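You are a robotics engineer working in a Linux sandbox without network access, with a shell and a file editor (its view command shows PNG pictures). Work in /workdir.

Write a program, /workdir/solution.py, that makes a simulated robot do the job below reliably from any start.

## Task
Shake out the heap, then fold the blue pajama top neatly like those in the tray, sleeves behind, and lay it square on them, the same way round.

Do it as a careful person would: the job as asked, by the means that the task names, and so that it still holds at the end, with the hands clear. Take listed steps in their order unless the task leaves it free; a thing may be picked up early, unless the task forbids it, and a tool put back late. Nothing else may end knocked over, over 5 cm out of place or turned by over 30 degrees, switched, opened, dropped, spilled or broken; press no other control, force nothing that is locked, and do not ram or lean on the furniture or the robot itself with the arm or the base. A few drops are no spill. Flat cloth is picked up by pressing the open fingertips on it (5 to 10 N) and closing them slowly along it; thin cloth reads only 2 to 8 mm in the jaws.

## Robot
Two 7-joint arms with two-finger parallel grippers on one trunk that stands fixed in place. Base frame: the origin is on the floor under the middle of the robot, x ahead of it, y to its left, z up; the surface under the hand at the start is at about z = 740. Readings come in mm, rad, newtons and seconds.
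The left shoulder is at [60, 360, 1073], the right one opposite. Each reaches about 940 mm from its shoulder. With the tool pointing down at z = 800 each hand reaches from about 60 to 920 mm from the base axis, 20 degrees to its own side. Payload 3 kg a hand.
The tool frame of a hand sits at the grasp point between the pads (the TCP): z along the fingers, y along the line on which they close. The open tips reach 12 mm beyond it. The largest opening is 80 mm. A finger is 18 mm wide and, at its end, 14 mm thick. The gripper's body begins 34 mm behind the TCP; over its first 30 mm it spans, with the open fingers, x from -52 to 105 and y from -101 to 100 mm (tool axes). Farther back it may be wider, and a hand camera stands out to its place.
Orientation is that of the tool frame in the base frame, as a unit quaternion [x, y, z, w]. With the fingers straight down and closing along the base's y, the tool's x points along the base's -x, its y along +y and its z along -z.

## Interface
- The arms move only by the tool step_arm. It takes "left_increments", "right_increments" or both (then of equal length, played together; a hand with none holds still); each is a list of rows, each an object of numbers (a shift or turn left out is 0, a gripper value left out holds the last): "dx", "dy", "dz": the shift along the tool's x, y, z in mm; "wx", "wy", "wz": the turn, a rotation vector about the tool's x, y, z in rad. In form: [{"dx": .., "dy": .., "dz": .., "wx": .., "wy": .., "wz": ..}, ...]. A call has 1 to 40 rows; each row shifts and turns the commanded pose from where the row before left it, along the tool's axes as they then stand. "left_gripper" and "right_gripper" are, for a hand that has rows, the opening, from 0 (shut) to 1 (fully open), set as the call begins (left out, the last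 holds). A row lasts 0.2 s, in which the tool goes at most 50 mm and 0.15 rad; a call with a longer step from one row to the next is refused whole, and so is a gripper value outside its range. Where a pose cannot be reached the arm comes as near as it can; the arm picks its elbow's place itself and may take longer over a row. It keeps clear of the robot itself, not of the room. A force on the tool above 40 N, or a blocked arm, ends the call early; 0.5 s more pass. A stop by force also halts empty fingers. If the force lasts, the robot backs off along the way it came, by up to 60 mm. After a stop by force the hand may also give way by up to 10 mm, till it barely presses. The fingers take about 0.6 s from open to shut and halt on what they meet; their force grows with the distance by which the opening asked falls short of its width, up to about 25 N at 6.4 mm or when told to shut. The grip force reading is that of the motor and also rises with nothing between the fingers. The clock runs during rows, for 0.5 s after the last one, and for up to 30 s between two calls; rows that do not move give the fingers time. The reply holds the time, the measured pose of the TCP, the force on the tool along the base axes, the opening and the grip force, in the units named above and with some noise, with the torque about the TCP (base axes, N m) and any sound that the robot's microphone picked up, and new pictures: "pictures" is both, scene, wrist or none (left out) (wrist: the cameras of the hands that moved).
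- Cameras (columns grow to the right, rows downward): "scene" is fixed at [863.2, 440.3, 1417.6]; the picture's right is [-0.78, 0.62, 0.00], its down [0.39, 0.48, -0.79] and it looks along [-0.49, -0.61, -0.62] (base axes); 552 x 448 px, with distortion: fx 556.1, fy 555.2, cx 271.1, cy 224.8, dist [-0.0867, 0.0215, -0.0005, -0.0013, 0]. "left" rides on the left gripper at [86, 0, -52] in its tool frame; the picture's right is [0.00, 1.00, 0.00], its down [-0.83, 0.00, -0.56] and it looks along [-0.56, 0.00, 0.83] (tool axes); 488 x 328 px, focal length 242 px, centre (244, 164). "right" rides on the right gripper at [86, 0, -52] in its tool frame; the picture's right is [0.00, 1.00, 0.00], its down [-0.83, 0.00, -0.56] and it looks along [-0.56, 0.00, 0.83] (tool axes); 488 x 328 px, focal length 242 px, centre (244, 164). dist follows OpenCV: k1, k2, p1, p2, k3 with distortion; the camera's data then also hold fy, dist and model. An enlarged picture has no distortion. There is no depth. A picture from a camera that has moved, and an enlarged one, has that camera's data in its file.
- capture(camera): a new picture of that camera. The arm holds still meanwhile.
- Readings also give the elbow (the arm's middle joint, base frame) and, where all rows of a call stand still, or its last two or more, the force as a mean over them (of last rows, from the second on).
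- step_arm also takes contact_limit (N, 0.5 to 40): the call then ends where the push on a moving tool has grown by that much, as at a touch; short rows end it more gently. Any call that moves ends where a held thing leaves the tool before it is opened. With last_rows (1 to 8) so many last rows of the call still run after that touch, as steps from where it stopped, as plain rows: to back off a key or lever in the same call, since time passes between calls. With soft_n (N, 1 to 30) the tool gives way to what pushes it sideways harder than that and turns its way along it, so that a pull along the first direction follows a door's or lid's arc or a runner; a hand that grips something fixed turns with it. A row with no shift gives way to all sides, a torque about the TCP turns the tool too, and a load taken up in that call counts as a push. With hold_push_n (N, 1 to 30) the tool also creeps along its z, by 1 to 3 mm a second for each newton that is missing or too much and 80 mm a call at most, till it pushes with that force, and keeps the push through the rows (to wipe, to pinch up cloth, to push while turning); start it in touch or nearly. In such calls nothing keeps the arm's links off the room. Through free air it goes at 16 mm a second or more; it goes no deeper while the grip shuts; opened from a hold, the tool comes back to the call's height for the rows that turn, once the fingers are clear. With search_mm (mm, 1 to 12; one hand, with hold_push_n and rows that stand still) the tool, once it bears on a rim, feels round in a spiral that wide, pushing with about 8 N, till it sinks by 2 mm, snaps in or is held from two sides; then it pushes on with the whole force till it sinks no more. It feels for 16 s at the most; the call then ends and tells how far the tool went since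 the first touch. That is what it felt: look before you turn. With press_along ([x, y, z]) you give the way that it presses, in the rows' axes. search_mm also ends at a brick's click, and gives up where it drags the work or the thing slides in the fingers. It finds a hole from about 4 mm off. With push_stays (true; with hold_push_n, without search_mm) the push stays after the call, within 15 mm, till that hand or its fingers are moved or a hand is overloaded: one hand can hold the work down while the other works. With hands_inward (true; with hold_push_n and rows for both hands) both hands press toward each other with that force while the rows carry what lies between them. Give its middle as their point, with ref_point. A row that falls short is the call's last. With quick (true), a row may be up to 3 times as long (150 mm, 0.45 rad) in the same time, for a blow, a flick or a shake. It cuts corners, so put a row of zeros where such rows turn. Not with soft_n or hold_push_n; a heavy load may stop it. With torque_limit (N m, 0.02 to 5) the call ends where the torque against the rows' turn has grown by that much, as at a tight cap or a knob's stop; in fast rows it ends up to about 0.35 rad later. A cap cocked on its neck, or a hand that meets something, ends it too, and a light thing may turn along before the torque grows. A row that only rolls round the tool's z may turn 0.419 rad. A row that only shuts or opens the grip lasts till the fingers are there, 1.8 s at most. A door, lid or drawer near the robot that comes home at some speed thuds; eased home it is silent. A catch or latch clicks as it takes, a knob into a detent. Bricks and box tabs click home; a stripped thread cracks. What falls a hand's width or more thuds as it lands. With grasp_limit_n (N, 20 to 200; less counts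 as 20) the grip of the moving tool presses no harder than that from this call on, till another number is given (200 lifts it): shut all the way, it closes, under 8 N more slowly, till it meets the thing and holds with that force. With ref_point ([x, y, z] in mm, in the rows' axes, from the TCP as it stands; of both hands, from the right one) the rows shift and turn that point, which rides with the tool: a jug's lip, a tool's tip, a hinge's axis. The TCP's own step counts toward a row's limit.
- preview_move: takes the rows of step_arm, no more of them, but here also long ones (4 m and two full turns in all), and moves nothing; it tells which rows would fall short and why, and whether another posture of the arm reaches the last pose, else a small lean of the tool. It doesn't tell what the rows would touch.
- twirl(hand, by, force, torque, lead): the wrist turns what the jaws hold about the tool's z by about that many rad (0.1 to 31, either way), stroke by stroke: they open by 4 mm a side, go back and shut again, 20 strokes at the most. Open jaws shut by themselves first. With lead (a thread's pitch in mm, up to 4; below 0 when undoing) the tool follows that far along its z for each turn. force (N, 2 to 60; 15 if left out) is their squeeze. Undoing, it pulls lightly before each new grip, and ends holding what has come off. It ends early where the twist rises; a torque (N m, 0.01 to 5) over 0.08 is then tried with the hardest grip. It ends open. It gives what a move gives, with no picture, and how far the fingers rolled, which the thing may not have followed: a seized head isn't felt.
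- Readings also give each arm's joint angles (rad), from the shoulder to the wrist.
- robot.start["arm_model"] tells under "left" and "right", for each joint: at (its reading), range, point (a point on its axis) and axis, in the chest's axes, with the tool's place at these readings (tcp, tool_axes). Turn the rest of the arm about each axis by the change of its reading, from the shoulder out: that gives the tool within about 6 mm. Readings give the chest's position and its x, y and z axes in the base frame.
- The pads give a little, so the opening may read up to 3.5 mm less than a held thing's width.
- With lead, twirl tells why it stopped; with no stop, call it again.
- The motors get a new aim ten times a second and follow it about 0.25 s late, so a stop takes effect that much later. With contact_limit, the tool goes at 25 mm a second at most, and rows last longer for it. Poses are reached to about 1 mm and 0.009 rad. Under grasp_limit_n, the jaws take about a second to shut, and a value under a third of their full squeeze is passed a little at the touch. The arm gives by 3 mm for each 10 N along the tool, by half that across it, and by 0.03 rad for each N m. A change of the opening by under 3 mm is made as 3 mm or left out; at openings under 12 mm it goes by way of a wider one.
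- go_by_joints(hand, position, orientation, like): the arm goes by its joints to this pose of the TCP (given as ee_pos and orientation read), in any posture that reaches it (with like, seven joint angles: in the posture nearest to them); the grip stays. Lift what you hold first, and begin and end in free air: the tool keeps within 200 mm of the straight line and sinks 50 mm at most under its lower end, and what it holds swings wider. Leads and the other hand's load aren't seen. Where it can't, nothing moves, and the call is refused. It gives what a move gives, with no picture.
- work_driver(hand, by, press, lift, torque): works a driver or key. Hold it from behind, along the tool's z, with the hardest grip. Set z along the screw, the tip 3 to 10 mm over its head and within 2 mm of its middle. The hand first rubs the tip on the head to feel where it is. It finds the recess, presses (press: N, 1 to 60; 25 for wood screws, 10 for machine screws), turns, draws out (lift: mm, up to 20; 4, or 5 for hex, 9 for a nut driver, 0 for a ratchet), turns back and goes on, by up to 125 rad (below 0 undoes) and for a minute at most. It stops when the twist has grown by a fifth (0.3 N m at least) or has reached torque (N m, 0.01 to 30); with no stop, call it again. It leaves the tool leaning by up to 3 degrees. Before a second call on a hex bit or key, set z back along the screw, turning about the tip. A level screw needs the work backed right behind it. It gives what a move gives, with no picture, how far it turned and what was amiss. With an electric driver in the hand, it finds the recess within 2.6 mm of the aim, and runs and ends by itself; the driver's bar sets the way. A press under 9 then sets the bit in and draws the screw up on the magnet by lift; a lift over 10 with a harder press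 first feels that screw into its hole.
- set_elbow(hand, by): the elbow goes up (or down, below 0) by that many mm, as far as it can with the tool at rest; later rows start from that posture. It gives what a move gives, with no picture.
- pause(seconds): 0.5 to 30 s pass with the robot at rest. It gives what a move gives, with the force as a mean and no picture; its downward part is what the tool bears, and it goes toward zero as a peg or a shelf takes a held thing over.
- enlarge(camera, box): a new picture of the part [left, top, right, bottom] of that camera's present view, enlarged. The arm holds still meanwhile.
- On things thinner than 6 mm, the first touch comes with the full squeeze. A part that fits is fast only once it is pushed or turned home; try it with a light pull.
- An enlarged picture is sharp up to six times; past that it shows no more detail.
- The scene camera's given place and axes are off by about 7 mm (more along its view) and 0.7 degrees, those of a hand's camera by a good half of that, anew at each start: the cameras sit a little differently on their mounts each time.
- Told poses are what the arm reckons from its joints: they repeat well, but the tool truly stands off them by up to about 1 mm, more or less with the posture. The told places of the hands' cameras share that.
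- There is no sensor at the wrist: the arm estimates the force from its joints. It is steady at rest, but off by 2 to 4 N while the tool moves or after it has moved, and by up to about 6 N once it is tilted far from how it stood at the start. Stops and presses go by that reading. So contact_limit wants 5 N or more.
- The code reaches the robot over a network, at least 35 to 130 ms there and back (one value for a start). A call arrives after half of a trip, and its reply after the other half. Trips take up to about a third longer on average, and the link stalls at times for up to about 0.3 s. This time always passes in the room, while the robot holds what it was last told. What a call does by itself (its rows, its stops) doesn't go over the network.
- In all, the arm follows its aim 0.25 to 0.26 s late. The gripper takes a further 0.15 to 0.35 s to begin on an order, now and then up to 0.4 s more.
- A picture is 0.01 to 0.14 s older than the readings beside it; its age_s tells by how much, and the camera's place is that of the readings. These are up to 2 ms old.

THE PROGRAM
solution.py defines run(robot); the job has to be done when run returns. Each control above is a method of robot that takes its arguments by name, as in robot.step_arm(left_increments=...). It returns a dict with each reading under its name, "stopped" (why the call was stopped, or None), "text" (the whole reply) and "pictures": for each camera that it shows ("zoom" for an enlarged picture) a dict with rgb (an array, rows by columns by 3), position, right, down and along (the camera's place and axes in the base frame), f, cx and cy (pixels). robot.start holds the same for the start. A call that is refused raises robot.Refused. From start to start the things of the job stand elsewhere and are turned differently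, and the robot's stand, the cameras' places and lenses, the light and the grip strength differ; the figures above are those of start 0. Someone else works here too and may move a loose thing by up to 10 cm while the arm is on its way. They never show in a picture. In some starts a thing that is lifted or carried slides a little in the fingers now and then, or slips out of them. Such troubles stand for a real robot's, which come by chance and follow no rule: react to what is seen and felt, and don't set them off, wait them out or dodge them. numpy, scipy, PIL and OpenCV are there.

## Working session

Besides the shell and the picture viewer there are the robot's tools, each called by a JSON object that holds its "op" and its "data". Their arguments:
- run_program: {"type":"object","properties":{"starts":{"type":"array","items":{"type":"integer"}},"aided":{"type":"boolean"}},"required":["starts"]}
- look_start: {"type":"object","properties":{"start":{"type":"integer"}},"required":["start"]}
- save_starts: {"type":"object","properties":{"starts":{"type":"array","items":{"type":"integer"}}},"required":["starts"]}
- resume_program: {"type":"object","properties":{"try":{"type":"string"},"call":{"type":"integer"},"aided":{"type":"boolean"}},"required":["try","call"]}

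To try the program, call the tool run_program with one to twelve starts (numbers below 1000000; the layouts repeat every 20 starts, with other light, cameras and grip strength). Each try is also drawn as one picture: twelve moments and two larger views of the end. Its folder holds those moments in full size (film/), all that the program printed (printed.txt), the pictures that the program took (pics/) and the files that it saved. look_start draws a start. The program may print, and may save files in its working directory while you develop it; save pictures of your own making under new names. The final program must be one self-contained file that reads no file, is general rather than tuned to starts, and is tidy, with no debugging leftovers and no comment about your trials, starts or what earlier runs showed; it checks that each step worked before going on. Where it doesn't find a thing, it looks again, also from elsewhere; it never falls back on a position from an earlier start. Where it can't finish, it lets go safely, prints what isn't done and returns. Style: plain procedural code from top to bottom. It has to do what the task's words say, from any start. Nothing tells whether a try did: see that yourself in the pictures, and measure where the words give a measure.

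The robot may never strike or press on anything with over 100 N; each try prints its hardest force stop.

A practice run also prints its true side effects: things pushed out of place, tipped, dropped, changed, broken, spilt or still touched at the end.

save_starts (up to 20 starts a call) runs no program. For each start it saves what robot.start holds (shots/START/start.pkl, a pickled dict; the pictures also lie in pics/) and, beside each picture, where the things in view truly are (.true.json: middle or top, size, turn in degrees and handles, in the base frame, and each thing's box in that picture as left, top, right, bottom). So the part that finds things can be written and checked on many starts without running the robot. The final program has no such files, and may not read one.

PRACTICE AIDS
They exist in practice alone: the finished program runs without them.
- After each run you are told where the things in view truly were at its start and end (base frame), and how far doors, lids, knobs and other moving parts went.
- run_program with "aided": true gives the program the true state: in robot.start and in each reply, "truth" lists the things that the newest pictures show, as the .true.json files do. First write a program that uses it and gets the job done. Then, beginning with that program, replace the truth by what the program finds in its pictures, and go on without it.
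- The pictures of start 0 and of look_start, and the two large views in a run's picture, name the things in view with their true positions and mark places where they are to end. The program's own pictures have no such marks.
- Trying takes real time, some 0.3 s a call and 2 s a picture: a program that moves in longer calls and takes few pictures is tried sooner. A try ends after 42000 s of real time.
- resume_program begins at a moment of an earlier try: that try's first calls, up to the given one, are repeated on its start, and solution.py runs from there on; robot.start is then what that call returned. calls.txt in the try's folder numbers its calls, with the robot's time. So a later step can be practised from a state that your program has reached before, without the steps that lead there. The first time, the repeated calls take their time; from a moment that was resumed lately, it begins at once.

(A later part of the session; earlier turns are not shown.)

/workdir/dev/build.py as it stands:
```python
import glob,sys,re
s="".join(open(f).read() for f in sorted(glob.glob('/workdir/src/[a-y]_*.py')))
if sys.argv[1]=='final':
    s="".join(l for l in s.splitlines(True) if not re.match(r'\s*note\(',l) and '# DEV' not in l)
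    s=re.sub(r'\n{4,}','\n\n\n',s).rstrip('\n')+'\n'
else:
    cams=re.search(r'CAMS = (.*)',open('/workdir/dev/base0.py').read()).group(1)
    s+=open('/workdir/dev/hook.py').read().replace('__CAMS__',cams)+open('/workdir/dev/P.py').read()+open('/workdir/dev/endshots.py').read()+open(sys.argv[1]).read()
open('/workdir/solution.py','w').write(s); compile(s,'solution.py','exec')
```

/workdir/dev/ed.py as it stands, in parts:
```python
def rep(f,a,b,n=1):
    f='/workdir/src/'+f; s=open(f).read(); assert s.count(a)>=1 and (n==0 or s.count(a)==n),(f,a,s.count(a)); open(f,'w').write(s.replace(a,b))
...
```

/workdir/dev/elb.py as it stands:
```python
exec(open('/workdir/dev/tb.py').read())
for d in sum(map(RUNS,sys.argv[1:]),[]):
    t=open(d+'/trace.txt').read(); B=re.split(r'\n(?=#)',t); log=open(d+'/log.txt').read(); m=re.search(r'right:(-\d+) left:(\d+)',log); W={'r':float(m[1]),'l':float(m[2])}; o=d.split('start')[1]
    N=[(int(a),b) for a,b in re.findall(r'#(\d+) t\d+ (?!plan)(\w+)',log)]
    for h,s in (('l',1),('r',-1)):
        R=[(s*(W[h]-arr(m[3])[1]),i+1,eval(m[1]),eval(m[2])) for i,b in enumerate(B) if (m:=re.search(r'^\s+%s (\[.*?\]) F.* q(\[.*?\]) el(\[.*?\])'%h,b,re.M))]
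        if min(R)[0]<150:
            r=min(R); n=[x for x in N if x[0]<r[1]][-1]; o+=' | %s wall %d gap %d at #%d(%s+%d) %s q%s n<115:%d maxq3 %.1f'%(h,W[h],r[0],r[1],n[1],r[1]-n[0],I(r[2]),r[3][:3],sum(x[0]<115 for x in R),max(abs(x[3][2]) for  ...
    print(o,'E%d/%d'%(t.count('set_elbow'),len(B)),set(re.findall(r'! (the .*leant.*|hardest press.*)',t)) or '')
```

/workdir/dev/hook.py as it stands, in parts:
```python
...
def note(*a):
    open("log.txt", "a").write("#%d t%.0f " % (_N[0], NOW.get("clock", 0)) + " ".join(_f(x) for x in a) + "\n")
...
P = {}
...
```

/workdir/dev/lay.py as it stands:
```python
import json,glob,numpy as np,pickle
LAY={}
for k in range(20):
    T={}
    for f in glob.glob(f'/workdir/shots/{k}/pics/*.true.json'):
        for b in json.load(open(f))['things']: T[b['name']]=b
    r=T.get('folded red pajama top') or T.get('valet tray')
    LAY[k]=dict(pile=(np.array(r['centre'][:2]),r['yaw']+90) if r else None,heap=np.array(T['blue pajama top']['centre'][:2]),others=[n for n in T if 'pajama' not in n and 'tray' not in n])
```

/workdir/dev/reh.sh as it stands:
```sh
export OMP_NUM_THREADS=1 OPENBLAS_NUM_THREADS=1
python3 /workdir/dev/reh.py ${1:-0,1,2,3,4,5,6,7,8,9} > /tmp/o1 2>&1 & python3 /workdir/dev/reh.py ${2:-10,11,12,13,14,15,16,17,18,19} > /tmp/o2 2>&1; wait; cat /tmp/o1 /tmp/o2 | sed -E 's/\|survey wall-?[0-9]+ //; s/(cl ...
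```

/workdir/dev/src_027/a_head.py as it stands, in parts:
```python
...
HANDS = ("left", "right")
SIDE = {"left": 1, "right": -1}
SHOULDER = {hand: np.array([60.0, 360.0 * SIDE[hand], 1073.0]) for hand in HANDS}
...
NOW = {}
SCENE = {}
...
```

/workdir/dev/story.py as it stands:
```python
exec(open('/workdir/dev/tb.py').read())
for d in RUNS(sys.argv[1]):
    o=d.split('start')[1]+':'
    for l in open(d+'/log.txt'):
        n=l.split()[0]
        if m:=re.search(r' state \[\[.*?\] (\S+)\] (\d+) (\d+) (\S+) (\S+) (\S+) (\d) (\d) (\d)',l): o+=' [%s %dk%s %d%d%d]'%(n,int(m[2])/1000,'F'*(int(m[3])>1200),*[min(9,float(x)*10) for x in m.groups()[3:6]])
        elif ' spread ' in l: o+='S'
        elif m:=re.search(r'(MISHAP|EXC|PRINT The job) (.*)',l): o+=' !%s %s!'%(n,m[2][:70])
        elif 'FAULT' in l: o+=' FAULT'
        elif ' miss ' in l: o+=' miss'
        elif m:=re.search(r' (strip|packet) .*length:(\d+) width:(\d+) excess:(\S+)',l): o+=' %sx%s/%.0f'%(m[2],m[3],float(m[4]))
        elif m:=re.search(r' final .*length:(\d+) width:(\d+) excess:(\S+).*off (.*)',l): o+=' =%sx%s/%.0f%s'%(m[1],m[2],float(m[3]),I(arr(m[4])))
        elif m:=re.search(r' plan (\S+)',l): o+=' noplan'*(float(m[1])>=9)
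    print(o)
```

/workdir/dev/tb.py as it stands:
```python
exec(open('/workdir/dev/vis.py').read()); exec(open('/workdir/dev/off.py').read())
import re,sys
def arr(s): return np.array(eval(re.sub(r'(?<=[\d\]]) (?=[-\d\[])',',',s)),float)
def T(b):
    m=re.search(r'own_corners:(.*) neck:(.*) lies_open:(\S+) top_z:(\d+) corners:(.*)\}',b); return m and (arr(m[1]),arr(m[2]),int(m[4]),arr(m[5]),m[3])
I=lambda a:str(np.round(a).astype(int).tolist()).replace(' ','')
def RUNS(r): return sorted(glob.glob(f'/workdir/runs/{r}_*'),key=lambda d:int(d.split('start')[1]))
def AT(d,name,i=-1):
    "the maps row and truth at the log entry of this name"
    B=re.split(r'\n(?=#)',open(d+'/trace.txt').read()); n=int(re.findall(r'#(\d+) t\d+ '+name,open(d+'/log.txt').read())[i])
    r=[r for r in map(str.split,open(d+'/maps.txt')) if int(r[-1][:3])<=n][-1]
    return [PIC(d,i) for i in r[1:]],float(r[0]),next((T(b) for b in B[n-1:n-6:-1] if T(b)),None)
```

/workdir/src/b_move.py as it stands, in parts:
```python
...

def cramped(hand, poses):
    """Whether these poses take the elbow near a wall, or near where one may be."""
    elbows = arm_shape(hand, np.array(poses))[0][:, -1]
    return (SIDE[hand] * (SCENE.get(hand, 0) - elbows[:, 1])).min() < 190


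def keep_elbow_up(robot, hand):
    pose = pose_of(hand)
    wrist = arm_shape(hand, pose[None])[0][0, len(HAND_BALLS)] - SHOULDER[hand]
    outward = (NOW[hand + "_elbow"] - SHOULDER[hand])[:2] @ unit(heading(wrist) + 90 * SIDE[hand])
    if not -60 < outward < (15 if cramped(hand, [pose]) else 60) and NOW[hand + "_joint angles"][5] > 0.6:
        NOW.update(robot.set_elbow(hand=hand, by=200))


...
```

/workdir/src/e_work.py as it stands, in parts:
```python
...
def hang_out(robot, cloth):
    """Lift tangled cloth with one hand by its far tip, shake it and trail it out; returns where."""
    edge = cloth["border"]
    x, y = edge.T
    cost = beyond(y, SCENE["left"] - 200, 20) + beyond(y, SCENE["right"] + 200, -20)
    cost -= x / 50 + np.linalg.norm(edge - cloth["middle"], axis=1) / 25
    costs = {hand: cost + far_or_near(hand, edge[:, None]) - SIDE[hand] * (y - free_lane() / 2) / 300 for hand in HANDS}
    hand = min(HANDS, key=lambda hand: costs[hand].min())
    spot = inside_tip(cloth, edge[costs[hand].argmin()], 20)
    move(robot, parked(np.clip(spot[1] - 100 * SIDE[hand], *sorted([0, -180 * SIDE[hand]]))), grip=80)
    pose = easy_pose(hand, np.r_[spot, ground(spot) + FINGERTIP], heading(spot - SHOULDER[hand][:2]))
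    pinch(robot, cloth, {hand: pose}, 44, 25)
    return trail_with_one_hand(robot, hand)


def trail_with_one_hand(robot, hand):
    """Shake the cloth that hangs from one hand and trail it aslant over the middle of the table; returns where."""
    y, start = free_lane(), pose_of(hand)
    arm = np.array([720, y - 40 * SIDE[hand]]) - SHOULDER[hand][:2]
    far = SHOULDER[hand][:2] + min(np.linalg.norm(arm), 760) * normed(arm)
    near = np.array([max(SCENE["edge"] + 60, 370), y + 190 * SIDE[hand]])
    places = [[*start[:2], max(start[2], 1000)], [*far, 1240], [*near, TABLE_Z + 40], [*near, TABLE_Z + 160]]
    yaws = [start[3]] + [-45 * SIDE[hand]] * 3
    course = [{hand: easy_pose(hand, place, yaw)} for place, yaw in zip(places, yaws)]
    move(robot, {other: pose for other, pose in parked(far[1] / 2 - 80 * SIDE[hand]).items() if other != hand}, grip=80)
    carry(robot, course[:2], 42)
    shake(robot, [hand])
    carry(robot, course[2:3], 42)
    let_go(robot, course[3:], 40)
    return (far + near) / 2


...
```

```bash
cd /workdir && grep -v '^    r ' runs/029_start5008/trace.txt | grep -v '^    T' | grep -v 'hardest press\|stops so far' | cut -c1-200 | tail -16; cat dev/world.py; cat dev/off.py
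```

```text
#20 t1285.6 r5236 step_arm 2 {right_gripper:1.00} stop=None
    l [550.8, 66.4, 752.2] F[0.60 0.50 -0.20] gap 5.2 5.6 q[0.9, 0.7, -0.3, 2.1, 0.4, 0.5, -0.3] el[246 180 1272]
#21 t1289.2 r5254 step_arm 14 {left_gripper:0} stop=None
    l [709.9, -35.3, 1239.7] F[1.00 0.50 -1.10] gap 5.2 5.8 q[0.9, 0.4, -0.4, 1.3, 0.2, 1.0, -0.3] el[209 233 1334]
#22 t1291.2 r5264 step_arm 7 {quick:True} stop=None
    l [710.4, -35.4, 1239.8] F[1.80 -0.40 -2.70] gap 5.2 5.3 q[0.9, 0.4, -0.5, 1.3, 0.2, 1.0, -0.3] el[209 232 1334]
#23 t1295.7 r5287 step_arm 15 {left_gripper:0} stop=None
    l [371.1, 190.3, 779.3] F[0.10 -0.70 0.10] gap 5.2 5.8 q[0.9, 0.2, -0.3, 2.8, 0.4, 0.1, -0.6] el[175 255 1360]
#24 t1296.9 r5292 step_arm 1 {left_gripper:0.50} stop=None
    l [371.1, 190.3, 779.3] F[0 -0.70 0] gap 40.0 0.1 q[0.9, 0.2, -0.3, 2.8, 0.4, 0.1, -0.6] el[175 255 1360]
#25 t1298.5 r5296 step_arm 5 {} stop=None
    l [369.7, 189.8, 899.9] F[0.40 0.60 -0.10] gap 40.0 0.1 q[1.0, -0.3, -0.5, 2.8, -0.2, 0.6, -0.1] el[86 396 1397]
#26 t1299.7 r5297 step_arm 5 {left_gripper:1.00 right_gripper:1.00} stop=stopped in row 3 (left hand): the arm was blocked (forearm on something outside); the commanded pose is now the measured one
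    l [397.3, 199.2, 942.2] F[0 1.00 -0.80] gap 80.0 0.0 q[1.0, -0.3, -0.5, 2.7, -0.3, 0.7, -0.2] el[74 415 1395]
    ! the left forearm leant on something, up to 30 N
    ! stopped in row 3 (left hand): the arm was blocked (forearm on something outside); the commanded pose is now the measured one
# synthetic cloth states for rehearsing the arm motions (offline or in the air)
W = {}
import traceback
def _cloth(poly):
    m = cv2.fillPoly(np.zeros(MAP_XY.shape[:2], np.uint8), [np.round((np.asarray(poly) - MAP_XY[0, 0]) / CELL)[:, ::-1].astype(np.int32)], 1) > 0
    d = ndimage.distance_transform_edt(m) - ndimage.distance_transform_edt(~m)
    return dict(mask=m, depth=(d * CELL).astype(np.float32), border=border(m), middle=MAP_XY[m].mean(0), print=m & False, whole=True, z=744)
def _shape(frame, lo=-999, hi=999, u0=0, u1=999):
    h = np.array([p for part in OUTLINE.values() for p in part], float); p = along_line(np.vstack([h, h[::-1] * [1, -1]]), 3)
    t = np.clip(p[:, 0] - 100, 0, 999) / 315 * 17; p[:, 1] = np.clip(p[:, 1], lo - 3 + t, hi + 3 - t)
    return _cloth(to_base(frame, np.clip(p, [u0, -999], [u1, 999])))
_ps, _to = plan_spread, turn_over
def plan_spread(*a):
    g = _ps(*a); W.update(frame=g, lo=-208, hi=215); W["c"] = _shape(g, -208, 215); return g
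def turn_over(robot, cloth, spots, radii, strokes, inward, opening, thickness):
    f = W["frame"]; W["frame"] = f = (f[0] - 12 * unit(inward), f[1]); d = round(wrap(inward - f[1]) / 90)
    if d == 1: W["lo"] = -88
    elif d == -1: W["hi"] = 88
    W["c"] = _shape(f, W["lo"], W["hi"], 0, 212 if abs(d) == 2 else 999); TAG("f%d" % d)
    return _to(robot, cloth, spots, radii, strokes, inward, opening, thickness)
def map_cloth(p, z): return W["c"]
def close_up(*a): return None
def mismatch(*a): return 0
def map_pile(p): return dict(W["pile"])
def red_patch(p, z): return outside(W["pile"], MAP_XY) < 0, True
def table_edge(p, s, d): return {180: [W["edge"], 0], 90: [0, W["left"]], -90: [0, W["pile"]["middle"][1] - 300]}[d]
EDGE = {0:180,1:236,10:274,12:176,14:178,16:328,19:276,2:276,3:228,4:326,7:182,8:270}
LEFT = {0:638,1:686,10:686,12:658,14:644,16:644,19:686,2:686,3:596,4:640,7:594,8:500}
def rehearse(robot, k, m, h, heap, ang):
    m = np.array(m); W.update(pile=dict(frame=(m + 108 * unit(h), h + 181), length=216, width=174, z=777, middle=m, fill=.95), edge=EDGE.get(k, 50 * round((m[0] - 235) / 50) + 28), left=LEFT.get(k, 620))
    TAG("survey"); survey(robot); SCENE["top"] = 784
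    W["c"] = _cloth(to_base((np.array(heap), ang), [[122, 0], [60, 65], [-60, 65], [-122, 0], [-60, -65], [60, -65]]))
    cloth = look_at_cloth(robot, np.array([560, 0])); TAG("heap")
    near = shake_out_heap(robot, cloth, outer_tips(cloth, 0))
    frame = (near - [318, 0], 0.0); W["c"] = _shape(frame, -200, 200, 140); cloth = look_at_cloth(robot, near); TAG("spread")
    near = spread_by(robot, cloth, frame, [hem_corner(cloth, frame, side) for side in (1, -1)], [LENGTH - 15] * 2, 0)
    cloth = look_at_cloth(robot, near); W["laid"] = W["frame"]
    cloth, fr = fold(robot, cloth, W["frame"]); packet = measure_packet(cloth["mask"], fr[1]); TAG("stack")
    SCENE["pile"] = look_at_pile(robot, m); look_at_cloth(robot, cloth["middle"]); lay_on_pile(robot, cloth, packet); TAG("end")
    W["c"] = _shape(SCENE["pile"]["frame"], -91, 91, 0, 224); smooth(robot, look_at_stack(robot)[1], 1); smooth(robot, look_at_stack(robot)[1], -1); let_go_safely(robot); TAG("")
def rehearse2(robot, k, m, h, heap, ang):
    m = np.array(m); W.update(pile=dict(frame=(m + 108 * unit(h), h + 181), length=216, width=174, z=777, middle=m, fill=.95), edge=EDGE.get(k, 50 * round((m[0] - 235) / 50) + 28), left=LEFT.get(k, 620))
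    TAG("survey"); survey(robot); SCENE["top"] = 784; y = free_lane(); W["laid"] = (y, 0); global let_go; lg = let_go
    def let_go(robot, w, o): W["end"] = [pose_of(h)[:2] for h in w[0]]; lg(robot, w, o)
    for name, c in (("pile", _shape(SCENE["pile"]["frame"], -91, 91, 0, 224)), ("L", _shape((np.array([600, y + 300]), -70), -91, 91, 0, 224)), ("R", _shape((np.array([600, y]), -70), -91, 91, 0, 224))):
        W["c"] = c; cloth = look_at_cloth(robot, c["middle"]); TAG(name.lower() + "0")
        pass
        for i in (1, 2):
            cloth = look_at_cloth(robot, W["c"]["middle"]); TAG(name.lower() + str(i)); near = hang_out(robot, cloth); e = W["end"][0]
            W["c"] = _cloth(to_base((e, heading(near - e)), [[-20, 0], [250, 90], [490, 0], [250, -90]]))
        cloth = look_at_cloth(robot, near); TAG(name.lower() + "3")
        if shake_out_heap(robot, cloth, outer_tips(cloth, 0)) is None: S["o"] += " NO3" + name
    let_go = lg; TAG("")
import os
if os.environ.get("R2"): rehearse = rehearse2
import glob,time,traceback
P={}
exec("".join(open(f).read() for f in sorted(glob.glob('/workdir/src/[a-y]_*.py'))))
exec(open('/workdir/dev/lay.py').read())
def note(*a): pass
EDGE={0:176,12:168,14:174,16:322,19:272,2:272,3:224,4:322,7:170,8:266}
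def setup(k):
    m,h=LAY[k]['pile']
    SCENE['tray side']='right'; SCENE.update(top=787,pile=dict(frame=(m+108*unit(h),h+180),length=216,width=174,z=780,middle=m),edge=EDGE.get(k,m[0]-205),left=m[1]+1020,right=-max(abs(m[1])+200,480))
```

{"op": "look_start", "data": {"start": 8}}

```text
clock: 0.0
left_ee_pos: [601.4, 113.0, 1100.1]
left_orientation: [0.0, 1.0, 0.0, 0.0]
left_contact_force: [0.0, 0.0, 0.0]
left_wrist_torque: [0.0, 0.0, 0.0]
left_finger_gap: 80.0
left_grip_force: 0.1
left_joint angles: [0.351, 0.122, 0.08, 1.838, -0.01, 1.182, 0.435]
left_elbow: [171.1, 312.0, 1376.9]
right_ee_pos: [569.0, -365.4, 1043.2]
right_orientation: [0.0, 1.0, 0.0, -0.001]
right_contact_force: [0.0, 0.0, 0.0]
right_wrist_torque: [0.0, 0.0, 0.0]
right_finger_gap: 80.0
right_grip_force: 0.0
right_joint angles: [-0.017, -0.082, 0.007, 2.241, 0.002, 0.984, -0.01]
right_elbow: [115.9, -360.1, 1395.0]
chest position: [-0.2, 0.2, 1072.9]
chest axes: [[1.0, -0.0002, 0.0], [0.0002, 1.0, 0.0], [0.0, 0.0, 1.0]]
pictures: runs/030_start8/pics/000_scene.png, runs/030_start8/pics/000_right.png, runs/030_start8/pics/000_left.png
```

```bash
cd /workdir && cat dev/ed.py; time (R2=1 bash dev/reh.sh) 2>&1 | cut -c1-330
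```

```text
def rep(f,a,b,n=1):
    f='/workdir/src/'+f; s=open(f).read(); assert s.count(a)>=1 and (n==0 or s.count(a)==n),(f,a,s.count(a)); open(f,'w').write(s.replace(a,b))
def fn(f,name,new):
    import re
    f='/workdir/src/'+f; s=open(f).read(); m=re.search(r'^def %s\(.*?(?=^def |^# ---|\Z)'%name,s,re.S|re.M); assert m,name
    open(f,'w').write(s[:m.start()]+(new.strip('\n')+'\n\n\n' if new.strip() else '')+s[m.end():])
0 40 0 
1 170 0  |r2 wall-6 elb104
2 30 0  |r1 sw-30
3 0 0  |survey wall-13
4 40 0 
5 40 0 
6 60 0 
7 30 0 
8 0 0  |pile1 wall-2 |l2 wall-4 |r1 wall-1
9 50 0 
10 20 0 
11 70 0 
12 0 0 
13 0 0 
14 0 0  |survey wall0
15 120 0 
16 0 0  |survey wall-2
17 120 0 
18 70 0 
19 190 0  elb99 |pile0 wall0 elb99 |pile1 wall0 elb101 |pile2 wall8 elb112 |l1 wall0 elb106 |l2 wall1 elb106 |r2 wall-5 elb99
real	0m20.261s
user	0m39.568s
sys	0m0.568s
```

```bash
cd /workdir && python3 - <<'E'
exec(open('dev/ed.py').read())
rep('b_move.py','''    if not -60 < outward < (15 if cramped(hand, [pose]) else 60) and NOW[hand + "_joint angles"][5] > 0.6:
''','''    least, most = -20 if walled(hand) else -60, 15 if walled(hand) or cramped(hand, [pose]) else 60
    if not least < outward < most and NOW[hand + "_joint angles"][5] > 0.6:
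''')
rep('b_move.py','''def cramped(hand, poses):''','''def walled(hand):
    """Whether a wall stands close beside this shoulder, or may do so."""
    return SIDE[hand] * (SCENE.get(hand, 0) - SHOULDER[hand][1]) < 190


def cramped(hand, poses):''')
rep('e_work.py','''    arm = np.array([720, y - 40 * SIDE[hand]]) - SHOULDER[hand][:2]
''','''    arm = np.array([760, y + 140 * SIDE[hand]]) - SHOULDER[hand][:2]
''')
rep('e_work.py','''370), y + 190 * SIDE[hand]])''','''370), y - 40 * SIDE[hand]])''')
E
R2=1 bash dev/reh.sh 2>&1 | cut -c1-330; echo; bash dev/reh.sh | cut -c1-250
```

```text
0 40 0 
1 170 0 
2 30 0  |r1 sw-32
3 0 0  |survey wall-13
4 40 0 
5 40 0 
6 60 0 
7 30 0 
8 0 0  |survey wall-53
9 50 0 
10 20 0 
11 70 0 
12 0 0 
13 0 0 
14 0 0  |survey wall0
15 120 0 
16 0 0  |survey wall-2
17 120 0 
18 70 0 
19 190 0  elb99 |pile0 wall0 elb99 |pile1 wall0 elb101 |l1 wall-6 elb98 |l2 wall-1 elb104

0 [360. 256.] -48  
1 [492. 400.] -72  |f1 4.2@0,3  |f-2 3.2@6,24  |stack 3.3@0,24  wall-9 elb100
2 [420. 280.] -57  |f-2 3.1@0,10  sw-39 
3 [372. 244.] -54  |f-2 3.0@0,11  
4 [528. 340.] -75  |f2 2.9@0,28 clear-5 q482 |stack 3.2@0,24 clear3
5 [432. 280.] -60  |heap clear3 |spread tray10 |f-2 3.1@0,10  
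6 [432. 280.] -60  |heap clear3 |f-2 3.1@0,10  
7 [360. 244.] -54  |stack 3.5@13,5  joint7
8 [408. 256.] -54  |spread wall7 |f-2 3.1@0,10  
9 [360. 244.] -51   
10 [408. 268.] -54  |f-2 3.1@0,10  |stack clear3
11 [372. 292.] -51  |heap clear3 
12 [360. 244.] -54  |stack 2.4@0,7 clear2 
13 [372. 244.] -54  |spread clear3 |f-2 3.0@0,11  
14 [360. 232.] -54  |heap clear3 |f-2 3.1@0,11   
15 [528. 352.] -75  |heap clear3 |f2 2.9@0,28 clear-6 |stack 3.2@0,24  
16 [528. 340.] -75  |f2 2.9@0,28 clear-10 q482 |stack 3.3@0,24 
17 [480. 364.] -69  |f-2 3.1@6,28  wall4
18 [384. 292.] -54  
19 [480. 424.] -69  elb113 |f-1 3.1@0,4 q482 |f-2 4.2@0,28  |stack 3.2@0,24  wall-2 elb99 |end wall0 elb101
```

View /workdir/runs/030_start8/pics/000_scene.png

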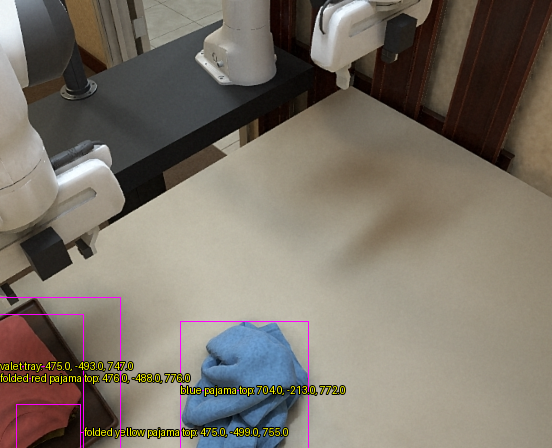

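```bash
cd /workdir && python3 - <<'E'
exec(open('dev/ed.py').read())
rep('e_work.py','''    hand = min(HANDS, key=lambda hand: costs[hand].min())''','''    hand = min(HANDS, key=lambda hand: costs[hand].min() + walled(hand))''')
E
cat > dev/v15.py <<'E'

_sq, _st, _fh = square_up, stack, fold_hem
def _once(name):
    if P.get("fault") == name:
        P["fault"] = None; note("FAULT", name); raise ValueError("forced redo")
def square_up(robot):
    _once("pile"); _sq(robot)
def stack(robot, cloth, frame):
    _once("packet"); _st(robot, cloth, frame)
def fold_hem(robot, cloth, strip):
    _once("strip"); _fh(robot, cloth, strip)
def variant(k):
    f = {8: "pile", 19: "pile", 1: "packet", 17: "pile", 3: "strip", 4: "packet", 7: "pile", 10: "packet", 12: "strip", 15: "pile", 16: "packet"}.get(k, "pile")
    return dict(fault=f, tag=f)
E
python3 dev/build.py dev/v15.py
```

```text
(no output)
```

{"op": "run_program", "data": {"starts": [308,328,319,301,317,303,304,307,310,312,315,316], "aided": true}}

```text
start 308: the program ran to its end; ended at 1905 s after 1416 calls; force stops 0; side effects: none; picture: runs/031_start308/film.png
truly, at the start (base frame, mm): blue pajama top middle [704.0, -213.0, 772.0], its own corners (two of the hem, then the upper outer ends) [[625.0, -205.0, 741.0], [698.0, -209.0, 741.0], [738.0, -319.0, 741.0], [662.0, -129.0, 741.0]], the middle of its top edge [784.0, -249.0, 745.0], 21% lying open; folded red pajama top middle [476.0, -488.0, 776.0], turned -92.0 degrees; folded yellow pajama top middle [475.0, -499.0, 755.0], turned -94.0 degrees; valet tray middle [475.0, -493.0, 747.0], turned -93.0 degrees
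truly, at the end (base frame, mm): blue pajama top middle [465.0, -483.0, 801.0], its own corners (two of the hem, then the upper outer ends) [[551.0, -450.0, 791.0], [534.0, -526.0, 796.0], [487.0, -539.0, 803.0], [493.0, -428.0, 804.0]], the middle of its top edge [577.0, -474.0, 788.0], 27% lying open

start 328: the program ran to its end; ended at 1541 s after 1177 calls; force stops 6, the hardest at 52 N; side effects: none; picture: runs/031_start328/film.png
truly, at the start (base frame, mm): blue pajama top middle [704.0, -213.0, 772.0], its own corners (two of the hem, then the upper outer ends) [[625.0, -205.0, 741.0], [698.0, -209.0, 741.0], [738.0, -318.0, 741.0], [662.0, -129.0, 741.0]], the middle of its top edge [784.0, -249.0, 745.0], 21% lying open; folded red pajama top middle [476.0, -488.0, 776.0], turned -92.0 degrees; folded yellow pajama top middle [475.0, -499.0, 755.0], turned -94.0 degrees; valet tray middle [475.0, -493.0, 747.0], turned -93.0 degrees
truly, at the end (base frame, mm): blue pajama top middle [399.0, -21.0, 749.0], its own corners (two of the hem, then the upper outer ends) [[485.0, 102.0, 745.0], [309.0, 195.0, 749.0], [559.0, 62.0, 743.0], [419.0, -222.0, 744.0]], the middle of its top edge [448.0, -176.0, 748.0], 51% lying open

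start 319: the program ran to its end; ended at 1253 s after 917 calls; force stops 4, the hardest at 105 N; side effects: none; picture: runs/031_start319/film.png
truly, at the start (base frame, mm): blue pajama top middle [745.0, 177.0, 772.0], its own corners (two of the hem, then the upper outer ends) [[670.0, 205.0, 741.0], [740.0, 183.0, 741.0], [750.0, 67.0, 741.0], [726.0, 270.0, 741.0]], the middle of its top edge [812.0, 122.0, 745.0], 21% lying open; folded red pajama top middle [478.0, -188.0, 776.0], turned -86.0 degrees; folded yellow pajama top middle [480.0, -195.0, 755.0], turned -89.0 degrees; valet tray middle [477.0, -194.0, 747.0], turned -87.0 degrees
truly, at the end (base frame, mm): blue pajama top middle [472.0, -192.0, 800.0], its own corners (two of the hem, then the upper outer ends) [[570.0, -145.0, 794.0], [568.0, -229.0, 795.0], [475.0, -239.0, 803.0], [518.0, -154.0, 799.0]], the middle of its top edge [583.0, -187.0, 788.0], 26% lying open; folded red pajama top middle [478.0, -189.0, 776.0], turned -86.0 degrees; folded yellow pajama top middle [480.0, -196.0, 755.0], turned -89.0 degrees; valet tray middle [477.0, -194.0, 747.0], turned -88.0 degrees

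start 301: the program ran to its end; ended at 2030 s after 1306 calls; force stops 7, the hardest at 104 N; side effects: none; picture: runs/031_start301/film.png
truly, at the start (base frame, mm): blue pajama top middle [662.0, 170.0, 772.0], its own corners (two of the hem, then the upper outer ends) [[583.0, 176.0, 741.0], [656.0, 174.0, 741.0], [698.0, 65.0, 741.0], [619.0, 254.0, 741.0]], the middle of its top edge [742.0, 135.0, 745.0], 20% lying open; folded red pajama top middle [434.0, -211.0, 776.0], turned -86.0 degrees; folded yellow pajama top middle [436.0, -217.0, 755.0], turned -89.0 degrees; valet tray middle [433.0, -216.0, 747.0], turned -88.0 degrees
truly, at the end (base frame, mm): blue pajama top middle [440.0, 159.0, 746.0], its own corners (two of the hem, then the upper outer ends) [[641.0, 13.0, 745.0], [630.0, 316.0, 751.0], [341.0, 401.0, 751.0], [331.0, -76.0, 755.0]], the middle of its top edge [416.0, 149.0, 746.0], 73% lying open; folded red pajama top middle [423.0, -201.0, 776.0], turned -85.0 degrees; folded yellow pajama top middle [426.0, -204.0, 755.0], turned -87.0 degrees

start 317: the program ran to its end; ended at 1811 s after 1194 calls; force stops 2, the hardest at 66 N; side effects: none; picture: runs/031_start317/film.png
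truly, at the start (base frame, mm): blue pajama top middle [641.0, 15.0, 772.0], its own corners (two of the hem, then the upper outer ends) [[565.0, -7.0, 741.0], [634.0, 17.0, 741.0], [711.0, -71.0, 741.0], [570.0, 78.0, 741.0]], the middle of its top edge [728.0, 11.0, 745.0], 21% lying open; folded red pajama top middle [461.0, -247.0, 776.0], turned -91.0 degrees; folded yellow pajama top middle [459.0, -257.0, 755.0], turned -94.0 degrees; valet tray middle [459.0, -251.0, 747.0], turned -92.0 degrees
truly, at the end (base frame, mm): blue pajama top middle [537.0, 204.0, 756.0], its own corners (two of the hem, then the upper outer ends) [[762.0, 306.0, 744.0], [604.0, 175.0, 742.0], [376.0, 49.0, 743.0], [653.0, 271.0, 741.0]], the middle of its top edge [481.0, 145.0, 745.0], 31% lying open; folded red pajama top middle [461.0, -247.0, 776.0], turned -91.0 degrees; folded yellow pajama top middle [459.0, -257.0, 755.0], turned -94.0 degrees; valet tray middle [459.0, -252.0, 747.0], turned -92.0 degrees

start 303: the program ran to its end; ended at 465 s after 310 calls; force stops 0; side effects: none; picture: runs/031_start303/film.png
truly, at the start (base frame, mm): blue pajama top middle [686.0, -84.0, 772.0], its own corners (two of the hem, then the upper outer ends) [[609.0, -66.0, 741.0], [681.0, -79.0, 741.0], [707.0, -192.0, 741.0], [655.0, 5.0, 741.0]], the middle of its top edge [761.0, -129.0, 745.0], 20% lying open; folded red pajama top middle [436.0, -448.0, 776.0], turned -90.0 degrees; valet tray middle [435.0, -453.0, 747.0], turned -91.0 degrees
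truly, at the end (base frame, mm): blue pajama top middle [422.0, -446.0, 803.0], its own corners (two of the hem, then the upper outer ends) [[508.0, -416.0, 793.0], [487.0, -500.0, 791.0], [481.0, -505.0, 813.0], [473.0, -457.0, 800.0]], the middle of its top edge [539.0, -431.0, 788.0], 27% lying open

start 304: the program ran to its end; ended at 1627 s after 1091 calls; force stops 4, the hardest at 72 N; side effects: none; picture: runs/031_start304/film.png
truly, at the start (base frame, mm): blue pajama top middle [694.0, 4.0, 772.0], its own corners (two of the hem, then the upper outer ends) [[616.0, -8.0, 741.0], [687.0, 7.0, 741.0], [753.0, -89.0, 741.0], [632.0, 76.0, 741.0]], the middle of its top edge [780.0, -10.0, 745.0], 20% lying open; folded red pajama top middle [532.0, -364.0, 776.0], turned -107.0 degrees; folded yellow pajama top middle [527.0, -371.0, 755.0], turned -110.0 degrees; valet tray middle [529.0, -368.0, 747.0], turned -108.0 degrees
truly, at the end (base frame, mm): blue pajama top middle [562.0, 55.0, 744.0], its own corners (two of the hem, then the upper outer ends) [[737.0, -156.0, 742.0], [455.0, -132.0, 758.0], [457.0, 171.0, 753.0], [785.0, 194.0, 741.0]], the middle of its top edge [527.0, 251.0, 743.0], 92% lying open; folded red pajama top middle [532.0, -364.0, 776.0], turned -107.0 degrees; folded yellow pajama top middle [527.0, -371.0, 755.0], turned -110.0 degrees; valet tray middle [529.0, -368.0, 747.0], turned -108.0 degrees

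start 307: the program ran to its end; ended at 886 s after 566 calls; force stops 5, the hardest at 51 N; side effects: none; picture: runs/031_start307/film.png
truly, at the start (base frame, mm): blue pajama top middle [652.0, -122.0, 772.0], its own corners (two of the hem, then the upper outer ends) [[577.0, -94.0, 741.0], [647.0, -116.0, 741.0], [657.0, -232.0, 741.0], [632.0, -29.0, 741.0]], the middle of its top edge [719.0, -176.0, 745.0], 20% lying open; folded red pajama top middle [383.0, -350.0, 776.0], turned -106.0 degrees; folded yellow pajama top middle [378.0, -358.0, 755.0], turned -109.0 degrees; valet tray middle [380.0, -355.0, 747.0], turned -107.0 degrees
truly, at the end (base frame, mm): blue pajama top middle [367.0, -352.0, 800.0], its own corners (two of the hem, then the upper outer ends) [[474.0, -354.0, 789.0], [457.0, -428.0, 790.0], [387.0, -404.0, 808.0], [386.0, -373.0, 797.0]], the middle of its top edge [465.0, -373.0, 794.0], 27% lying open; folded red pajama top middle [382.0, -351.0, 776.0], turned -107.0 degrees

start 310: the program ran to its end; ended at 1072 s after 684 calls; force stops 0; side effects: none; picture: runs/031_start310/film.png
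truly, at the start (base frame, mm): blue pajama top middle [648.0, 53.0, 772.0], its own corners (two of the hem, then the upper outer ends) [[577.0, 17.0, 741.0], [640.0, 53.0, 741.0], [733.0, -18.0, 741.0], [567.0, 101.0, 741.0]], the middle of its top edge [734.0, 65.0, 745.0], 20% lying open; folded red pajama top middle [531.0, -363.0, 776.0], turned -100.0 degrees; valet tray middle [529.0, -368.0, 747.0], turned -101.0 degrees
truly, at the end (base frame, mm): blue pajama top middle [528.0, -365.0, 800.0], its own corners (two of the hem, then the upper outer ends) [[627.0, -338.0, 788.0], [602.0, -411.0, 789.0], [537.0, -402.0, 803.0], [558.0, -332.0, 806.0]], the middle of its top edge [633.0, -389.0, 788.0], 26% lying open; folded red pajama top middle [531.0, -363.0, 776.0], turned -100.0 degrees; folded yellow pajama top middle [527.0, -375.0, 755.0], turned -103.0 degrees; valet tray middle [529.0, -367.0, 747.0], turned -101.0 degrees

start 312: the program ran to its end; ended at 873 s after 585 calls; force stops 0; side effects: none; picture: runs/031_start312/film.png
truly, at the start (base frame, mm): blue pajama top middle [630.0, 3.0, 772.0], its own corners (two of the hem, then the upper outer ends) [[556.0, 32.0, 741.0], [625.0, 9.0, 741.0], [633.0, -107.0, 741.0], [612.0, 96.0, 741.0]], the middle of its top edge [696.0, -53.0, 745.0], 21% lying open; folded red pajama top middle [376.0, -413.0, 776.0], turned -65.0 degrees; folded yellow pajama top middle [379.0, -423.0, 755.0], turned -67.0 degrees; valet tray middle [377.0, -418.0, 747.0], turned -66.0 degrees
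truly, at the end (base frame, mm): blue pajama top middle [361.0, -421.0, 799.0], its own corners (two of the hem, then the upper outer ends) [[434.0, -348.0, 788.0], [471.0, -413.0, 792.0], [371.0, -402.0, 800.0], [405.0, -347.0, 801.0]], the middle of its top edge [469.0, -386.0, 790.0], 28% lying open

start 315: the program ran to its end; ended at 568 s after 373 calls; force stops 0; side effects: none; picture: runs/031_start315/film.png
truly, at the start (base frame, mm): blue pajama top middle [686.0, 125.0, 772.0], its own corners (two of the hem, then the upper outer ends) [[608.0, 116.0, 741.0], [679.0, 128.0, 741.0], [741.0, 30.0, 741.0], [627.0, 199.0, 741.0]], the middle of its top edge [772.0, 107.0, 745.0], 21% lying open; folded red pajama top middle [511.0, -288.0, 776.0], turned -112.0 degrees; folded yellow pajama top middle [505.0, -291.0, 755.0], turned -115.0 degrees; valet tray middle [508.0, -293.0, 747.0], turned -113.0 degrees
truly, at the end (base frame, mm): blue pajama top middle [500.0, -284.0, 803.0], its own corners (two of the hem, then the upper outer ends) [[616.0, -268.0, 798.0], [514.0, -344.0, 789.0], [532.0, -344.0, 817.0], [529.0, -305.0, 806.0]], the middle of its top edge [613.0, -314.0, 789.0], 28% lying open; folded red pajama top middle [512.0, -288.0, 776.0], turned -111.0 degrees; folded yellow pajama top middle [505.0, -291.0, 755.0], turned -115.0 degrees; valet tray middle [508.0, -292.0, 747.0], turned -113.0 degrees

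start 316: the program ran to its end; ended at 1587 s after 1046 calls; force stops 0; side effects: none; picture: runs/031_start316/film.png
truly, at the start (base frame, mm): blue pajama top middle [710.0, 20.0, 772.0], its own corners (two of the hem, then the upper outer ends) [[634.0, 44.0, 741.0], [705.0, 26.0, 741.0], [721.0, -89.0, 741.0], [686.0, 112.0, 741.0]], the middle of its top edge [781.0, -31.0, 745.0], 21% lying open; folded red pajama top middle [547.0, -437.0, 776.0], turned -71.0 degrees; folded yellow pajama top middle [549.0, -442.0, 755.0], turned -74.0 degrees; valet tray middle [547.0, -442.0, 747.0], turned -73.0 degrees
truly, at the end (base frame, mm): blue pajama top middle [608.0, 73.0, 748.0], its own corners (two of the hem, then the upper outer ends) [[703.0, -117.0, 749.0], [677.0, -140.0, 754.0], [600.0, 175.0, 756.0], [581.0, 201.0, 752.0]], the middle of its top edge [537.0, 254.0, 743.0], 49% lying open; folded red pajama top middle [547.0, -437.0, 776.0], turned -71.0 degrees
```

```bash
cd /workdir; python3 dev/story.py 031 | fold -w 2000; python3 dev/elb.py 031
```

```text
301: [#30 29k 420] [#56 56k 950] [#79 64k 041] [#105 72k 008] [#126 54k 551] [#147 47k 430] [#169 93k 136] [#192 101k 990]S [#213 129kF 989]S [#231 124k 866]S [#250 116k 865] [#273 104k 129] !#291 the top would not lie flat! [#320 62k 245] [#342 102k 990]S [#362 134kF 989]S [#383 131k 959]S [#401 123k 949] [#426 87k 149] [#451 98k 856]S [#475 100k 847]S [#499 127kF 739]S [#522 124k 559] [#543 51k 235] [#564 56k 154] !#581 the top would not lie flat! [#608 70k 223] [#630 71k 134] [#651 79k 048] [#673 90k 960]S [#694 132k 979] 436x165/10 226x185/7 FAULT !#739 forced redo! [#765 37k 640] [#786 25k 004] [#807 56k 003] [#828 67k 039] [#854 118k 959]S [#875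 108kF 950]S [#896 142k 889] 436x154/6 !#938 stopped in row 4 (right hand): the force on the tool passed its limit ! 436x153/5 436x153/5 !#953 stopped in row 4 (right hand): the force on the tool passed its limit ! 436x153/5 436x153/5 !#970 stopped in row 4 (right hand): the force on the tool passed its limit ! 436x153/5 436x153/5 !#989 stopped in row 4 (right hand): the force on the tool passed its limit ! 435x153/7 435x153/7 !#1003 the top did not fold neatly! [#1033 65k 553] [#1057 55k 253] [#1082 57k 642] [#1104 80k 029] [#1127 98k 990]S [#1148 126k 479]S [#1168 121k 259]S [#1188 123k 349] [#1210 77k 029] [#1234 51k 143] [#1259 62k 550] [#1283 90k 059] !#1300 the top would not lie flat! !#1306 is not done: the top would not lie flat.!
303: [#27 28k 330] [#49 89k 990]S [#67 135k 999] 429x164/7 FAULT !#96 forced redo! [#113 68k 654] [#134 56kF 254] [#155 43k 251] [#178 69k 960]S [#197 134kF 999]S [#215 128k 979] 430x160/14 200x174/5 =230x173/12[14,3,-10,-1] =238x176/10[2,5,7,-3]
304: [#30 29k 002] [#52 88k 990]S [#70 143k 799] 448x167/7 214x175/4 FAULT !#118 forced redo! [#141 36k 630] [#160 33k 004] [#180 53k 354] [#203 62k 730] [#227 59k 554] [#250 50k 631] [#272 55k 255] [#292 47k 340] [#315 57k 950] [#340 87kF 347] [#362 92k 045] [#383 44k 255] !#397 the top would not lie flat! [#414 50k 442] [#435 52k 008] [#456 51k 006] [#479 77k 743] [#504 97k 129] miss [#535 93k 990]S [#554 127kF 099]S [#573 134k 989] 440x170/10 !#605 the top no longer lies where it was seen! 439x170/8 439x170/8 218x179/5 !#643 the top no longer lies where it was seen! 218x179/4 !#662 the top no longer lies where it was seen! 217x179/4 !#681 the top no longer lies where it was seen! 217x179/4 !#689 the folded top did not get onto the pile! [#706 37k 640] [#725 48k 045] [#745 51k 007] [#768 56k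 237] [#790 60k 624] miss miss miss !#819 the fingers closed on no cloth! [#836 56k 441] [#857 51k 002] [#876 46k 008] [#899 58k 950] [#924 60k 950]S [#943 59k 950] [#965 71k 039] [#987 43k 154] [#1008 56kF 008] [#1031 88k 159] [#1055 93k 780]S [#1074 137kF 999]S !#1088 the top would not lie flat! !#1091 is not done: the top would not lie flat.!
307: [#29 28k 420] [#52 92k 990]S [#71 139k 999] 443x159/7 219x167/4 FAULT !#143 forced redo! [#165 35kF 540] [#185 37k 007] [#206 33k 008] [#227 52k 960] miss [#260 65k 009] miss miss [#313 103k 159] [#335 57k 008] [#355 51k 005] [#378 89k 149] [#406 99k 690]S [#424 132kF 989]S [#443 139k 999] 438x171/9 224x178/6 =226x191/7[-9,4,4,8] =218x192/7[-22,6,11,8] =226x192/8[-8,4,8,6]
308: [#34 28k 002] [#66 90k 990]S [#98 134k 979] 436x159/5 210x158/4 FAULT !#212 forced redo! [#246 37kF 730] [#268 55k 007] [#290 44k 008] [#321 93k 159] [#354 103k 990]S [#382 138kF 999]S [#406 133k 999] 434x162/9 213x173/4 =230x205/18[16,34,-16,7] =236x207/19[12,33,-6,11] =227x216/12[14,34,-12,19] =234x218/12[15,34,-4,21] !#572 the top on the pile is not folded neatly! [#611 43k 740] [#636 41k 008] [#659 45k 244] [#697 45k 244] [#735 44k 252] [#774 46k 334] [#798 57k 254] [#822 46k 451] [#858 48k 013] [#897 54k 440] [#928 63k 223] [#950 56k 009] !#966 the top would not lie flat! [#989 52k 009] [#1010 48k 007] [#1032 42k 441] [#1063 42k 450] [#1094 65kF 037] [#1125 63kF 930] noplanS [#1147 51k 006] [#1170 50k 008] [#1202 64kF 029] [#1234 106k 990]S [#1267 135k 999] 435x152/7 210x161/3 =228x174/11[8,-1,-6,13] =233x176/11[2,-1,5,12]
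310: [#25 29k 002] [#46 96k 990]S [#64 138k 999] 440x159/10 213x167/9 FAULT !#108 forced redo! [#125 35k 630] [#145 37k 002] [#166 53k 244] [#187 93kF 049] [#209 96k 980]S [#227 136k 999] 438x157/5 217x158/6 =212x157/7[-9,-15,-3,-2] =214x159/6[-16,-15,10,-2] =221x158/5[-3,-12,0,-8] !#332 the top on the pile is not folded neatly! [#351 22k 540] [#369 55k 009] [#388 57k 230] [#409 78k 047] [#433 73k 950]S [#451 94k 750] noplanS [#476 97kF 239] [#495 53k 009] [#515 57k 008] [#538 87k 039] [#563 102k 980]S [#581 139k 999] 440x158/9 218x166/3 =219x175/9[5,-1,-11,6] =219x176/8[-5,-1,-1,5] =226x176/8[4,0,-4,3]
312: [#27 27k 002] [#50 93k 990]S [#69 139k 999] 445x153/13 FAULT !#98 forced redo! [#115 65k 652] [#135 46k 354] [#156 45k 144] [#181 79k 952]S [#200 132kF 989]S [#219 131k 959]S [#237 127k 979] 432x178/12 218x187/7 =236x203/16[4,42,1,0] =245x208/17[0,41,13,4] =243x213/20[8,41,9,17] =239x210/22[9,40,6,22] !#354 the top on the pile is not folded neatly! [#373 51kF 640] [#393 40k 242] [#414 47k 145] [#436 80k 840]S [#455 116kF 958]S [#476 135k 999] 444x159/15 227x182/7 =223x187/15[-2,8,-1,13] =224x192/8[-13,7,12,13] =226x191/10[-8,7,10,13]
315: [#27 29k 330] [#48 102k 990]S [#66 136k 999] 438x161/8 219x169/11 FAULT !#139 forced redo! [#158 37kF 730] [#177 45k 007] [#197 57k 006] [#221 93k 158] [#243 103k 990]S [#261 138kF 999]S [#280 131k 979] 433x171/9 218x180/4 =235x190/9[10,8,3,3] =239x192/6[3,8,10,4]
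316: [#28 28k 420] [#50 88k 990]S [#68 137k 989] 439x157/8 217x164/4 FAULT !#113 forced redo! [#136 34k 730] [#155 33k 003] [#175 46k 009] [#199 64k 551] [#221 49k 028] [#245 38k 006] [#266 47k 154] [#287 45k 341] [#310 72k 158] [#333 100k 957]S [#352 134kF 959]S [#371 130k 739]S !#385 the top would not lie flat! [#408 114k 758]S [#428 132k 869] 441x178/3 noplan !#460 the left hand fell short of its goal! 441x179/4 441x179/4 !#473 the left hand fell short of its goal! !#478 the left hand fell short of its goal! [#497 74k 654] [#518 51kF 343] [#538 42k 008] [#566 32k 251] [#592 44kF 332] [#617 76k 039] [#638 50k 008] [#659 47kF 245] [#681 65k 008] [#704 93k 990]S [#723 136kF 999]S [#741 136k 999] 437x154/14 213x165/7 !#799 the top no longer lies where it was seen! 214x165/13 !#818 the top no longer lies where it was seen! 214x165/12 !#838 the top no longer lies where it was seen! 214x165/12 !#846 the folded top did not get onto the pile! [#864 33k 630] [#884 47k 008] [#904 55kF 008] [#925 72k 941]S [#944 90k 954]S [#963 136k 989] 444x160/5 noplan !#995 the left hand fell short of its goal! 444x161/5 444x161/5 noplan !#1008 the left hand fell short of its goal! 445x160/4 445x160/4 noplan !#1021 the left hand fell short of its goal! 445x160/4 445x160/4 noplan !#1034 the left hand fell short of its goal! 444x160/4 444x160/4 !#1043 the top did not fold neatly! !#1046 is not done: the top did not fold neatly.!
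317: [#29 27k 002] [#52 90k 990]S [#73 134k 999] 435x145/6 207x152/3 FAULT !#153 forced redo! [#178 30kF 540] [#204 35k 005] [#226 45k 046] miss [#255 56k 029] [#279 96k 845]S [#297 98k 847]S [#317 130k 959]S [#335 126k 959] [#356 73k 921] [#380 60k 642] [#402 39k 930] [#426 69k 642] !#444 the top would not lie flat! [#469 97kF 149] [#491 94k 990]S [#510 133k 989] 439x141/5 431x70/13 miss 426x59/17 427x55/30 !#592 stopped in row 5 (left hand): the force on the tool passed its limit a! 429x49/36 !#606 the top did not fold neatly! [#630 25k 310] [#654 39k 241] [#675 57k 005] [#697 72k 238] [#723 66k 008] [#748 71k 534] [#769 47k 008] [#792 40k 009] [#817 55k 034] [#840 92k 932] [#863 89k 146] [#884 45k 004] !#901 the top would not lie flat! [#922 40k 008] [#943 47k 008] [#965 53k 443] [#986 56k 041] [#1011 58k 014] [#1036 37k 430] [#1056 53k 005] [#1077 43k 007] [#1099 73k 238] [#1124 67k 028] [#1152 60k 134] [#1172 57k 007] !#1190 the top would not lie flat! !#1194 is not done: the top would not lie flat.!
319: [#33 30k 630] [#57 103k 990]S [#83 138k 999] 437x161/12 215x173/3 FAULT !#183 forced redo! [#204 31k 540] [#230 51k 009] [#252 47k 004] [#281 91k 039] [#309 102k 990]S [#334 136kF 999]S [#353 132k 859]S [#375 133k 979] !#397 the left hand fell short of its goal! 441x241/38 !#413 the left hand fell short of its goal! 441x241/38 !#428 the left hand fell short of its goal! 441x241/38 !#443 the left hand fell short of its goal! 440x240/39 !#458 the left hand fell short of its goal! 442x241/38 !#469 the top did not fold neatly! [#495 102k 748]S [#518 141k 999] 444x169/3 !#556 stopped in row 4 (right hand): the force on the tool passed its limit ! 444x168/3 444x168/3 !#569 stopped in row 4 (right hand): the force on the tool passed its limit ! 444x168/3 444x168/3 !#582 stopped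 in row 4 (right hand): the force on the tool passed its limit ! 445x167/4 445x167/4 !#597 stopped in row 4 (right hand): the force on the tool passed its limit ! 444x168/3 444x168/3 !#606 the top did not fold neatly! [#632 72k 553] miss [#660 55k 001] [#683 54k 144] [#709 103kF 159] [#738 111k 990]S [#765 139k 999] 439x162/10 216x170/6 =226x174/11[3,10,-4,-4] =229x176/15[-5,9,6,0] =229x172/13[4,2,1,3]
328: [#36 28k 002] [#63 93k 990]S [#90 137k 999] 440x149/3 209x154/4 FAULT !#196 forced redo! [#234 36kF 540] [#259 52k 234] [#281 58k 443] [#314 72k 951]S [#354 112kF 956]S [#392 122k 959]S miss [#428 121k 959] [#462 83k 159] [#494 104k 955]S [#523 126kF 956]S [#551 133k 959]S !#569 stopped in row 1 (left hand): the arm was blocked (forearm on somethin! [#607 25k 005] [#637 49k 540] !#638 stopped in row 5 (left hand): the arm was blocked (forearm on somethin! [#665 50k 540] [#690 41k 450] [#712 42k 002] [#745 56k 025] [#780 43k 005] [#816 45k 343] [#839 39k 005] [#861 48k 252] [#893 67k 544] [#926 51k 450] [#957 46k 104] [#980 58k 008] !#996 the top would not lie flat! [#1020 42k 442] [#1042 46k 343] [#1064 46k 008] [#1094 77k 157] [#1135 55k 205] [#1170 74k 028] !#1173 stopped in row 2 (left hand): the force on the tool passed its limit a! !#1177 is not done: stopped in row 2 (left hand): the force on the tool passe!
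301 | r wall -493 gap 52 at #992(MISHAP+3) [508,-149,1034] q[1.5, -0.4, -1.1] n<115:72 maxq3 1.1 E90/1306 
303 E4/310 
304 E6/1091 
307 | r wall -629 gap 92 at #513(carry+12) [467,-210,1066] q[-2.0, 0.7, 2.3] n<115:2 maxq3 2.7 E18/566 
308 | l wall 488 gap 74 at #690(state+31) [423,178,1036] q[0.9, -0.4, -0.4] n<115:149 maxq3 0.7 E152/1416 
310 E4/684 
312 E8/585 
315 E3/373 
316 | l wall 634 gap 57 at #481(MISHAP+3) [569,270,1170] q[-1.2, 1.1, 2.0] n<115:1 maxq3 2.8 E16/1046 
317 | r wall -527 gap 103 at #308(spread+11) [358,-85,1105] q[0.7, -0.6, -0.0] n<115:1 maxq3 0.6 E47/1194 
319 | r wall -468 gap 89 at #508(spread+13) [369,-28,1108] q[0.7, -0.4, 0.1] n<115:50 maxq3 0.7 E71/917 
328 | l wall 496 gap 77 at #368(spread+14) [392,151,1090] q[0.8, -0.5, -0.2] n<115:105 maxq3 0.7 E145/1177 {'the left forearm leant on something, up to 60 N', 'hardest press of base, trunk or arm so far: 59 N', 'the left forearm leant on something, up to 32 N', 'the left forearm leant on something, up to 40 N', 'hardest press of base, trunk or arm so far: 36 N', 'the left forearm leant on something, up to 27 N', 'the left forearm leant on something, up to 46 N', 'the left forearm leant on something, up to 63 N', 'the left forearm leant on something, up to 23 N'}
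```

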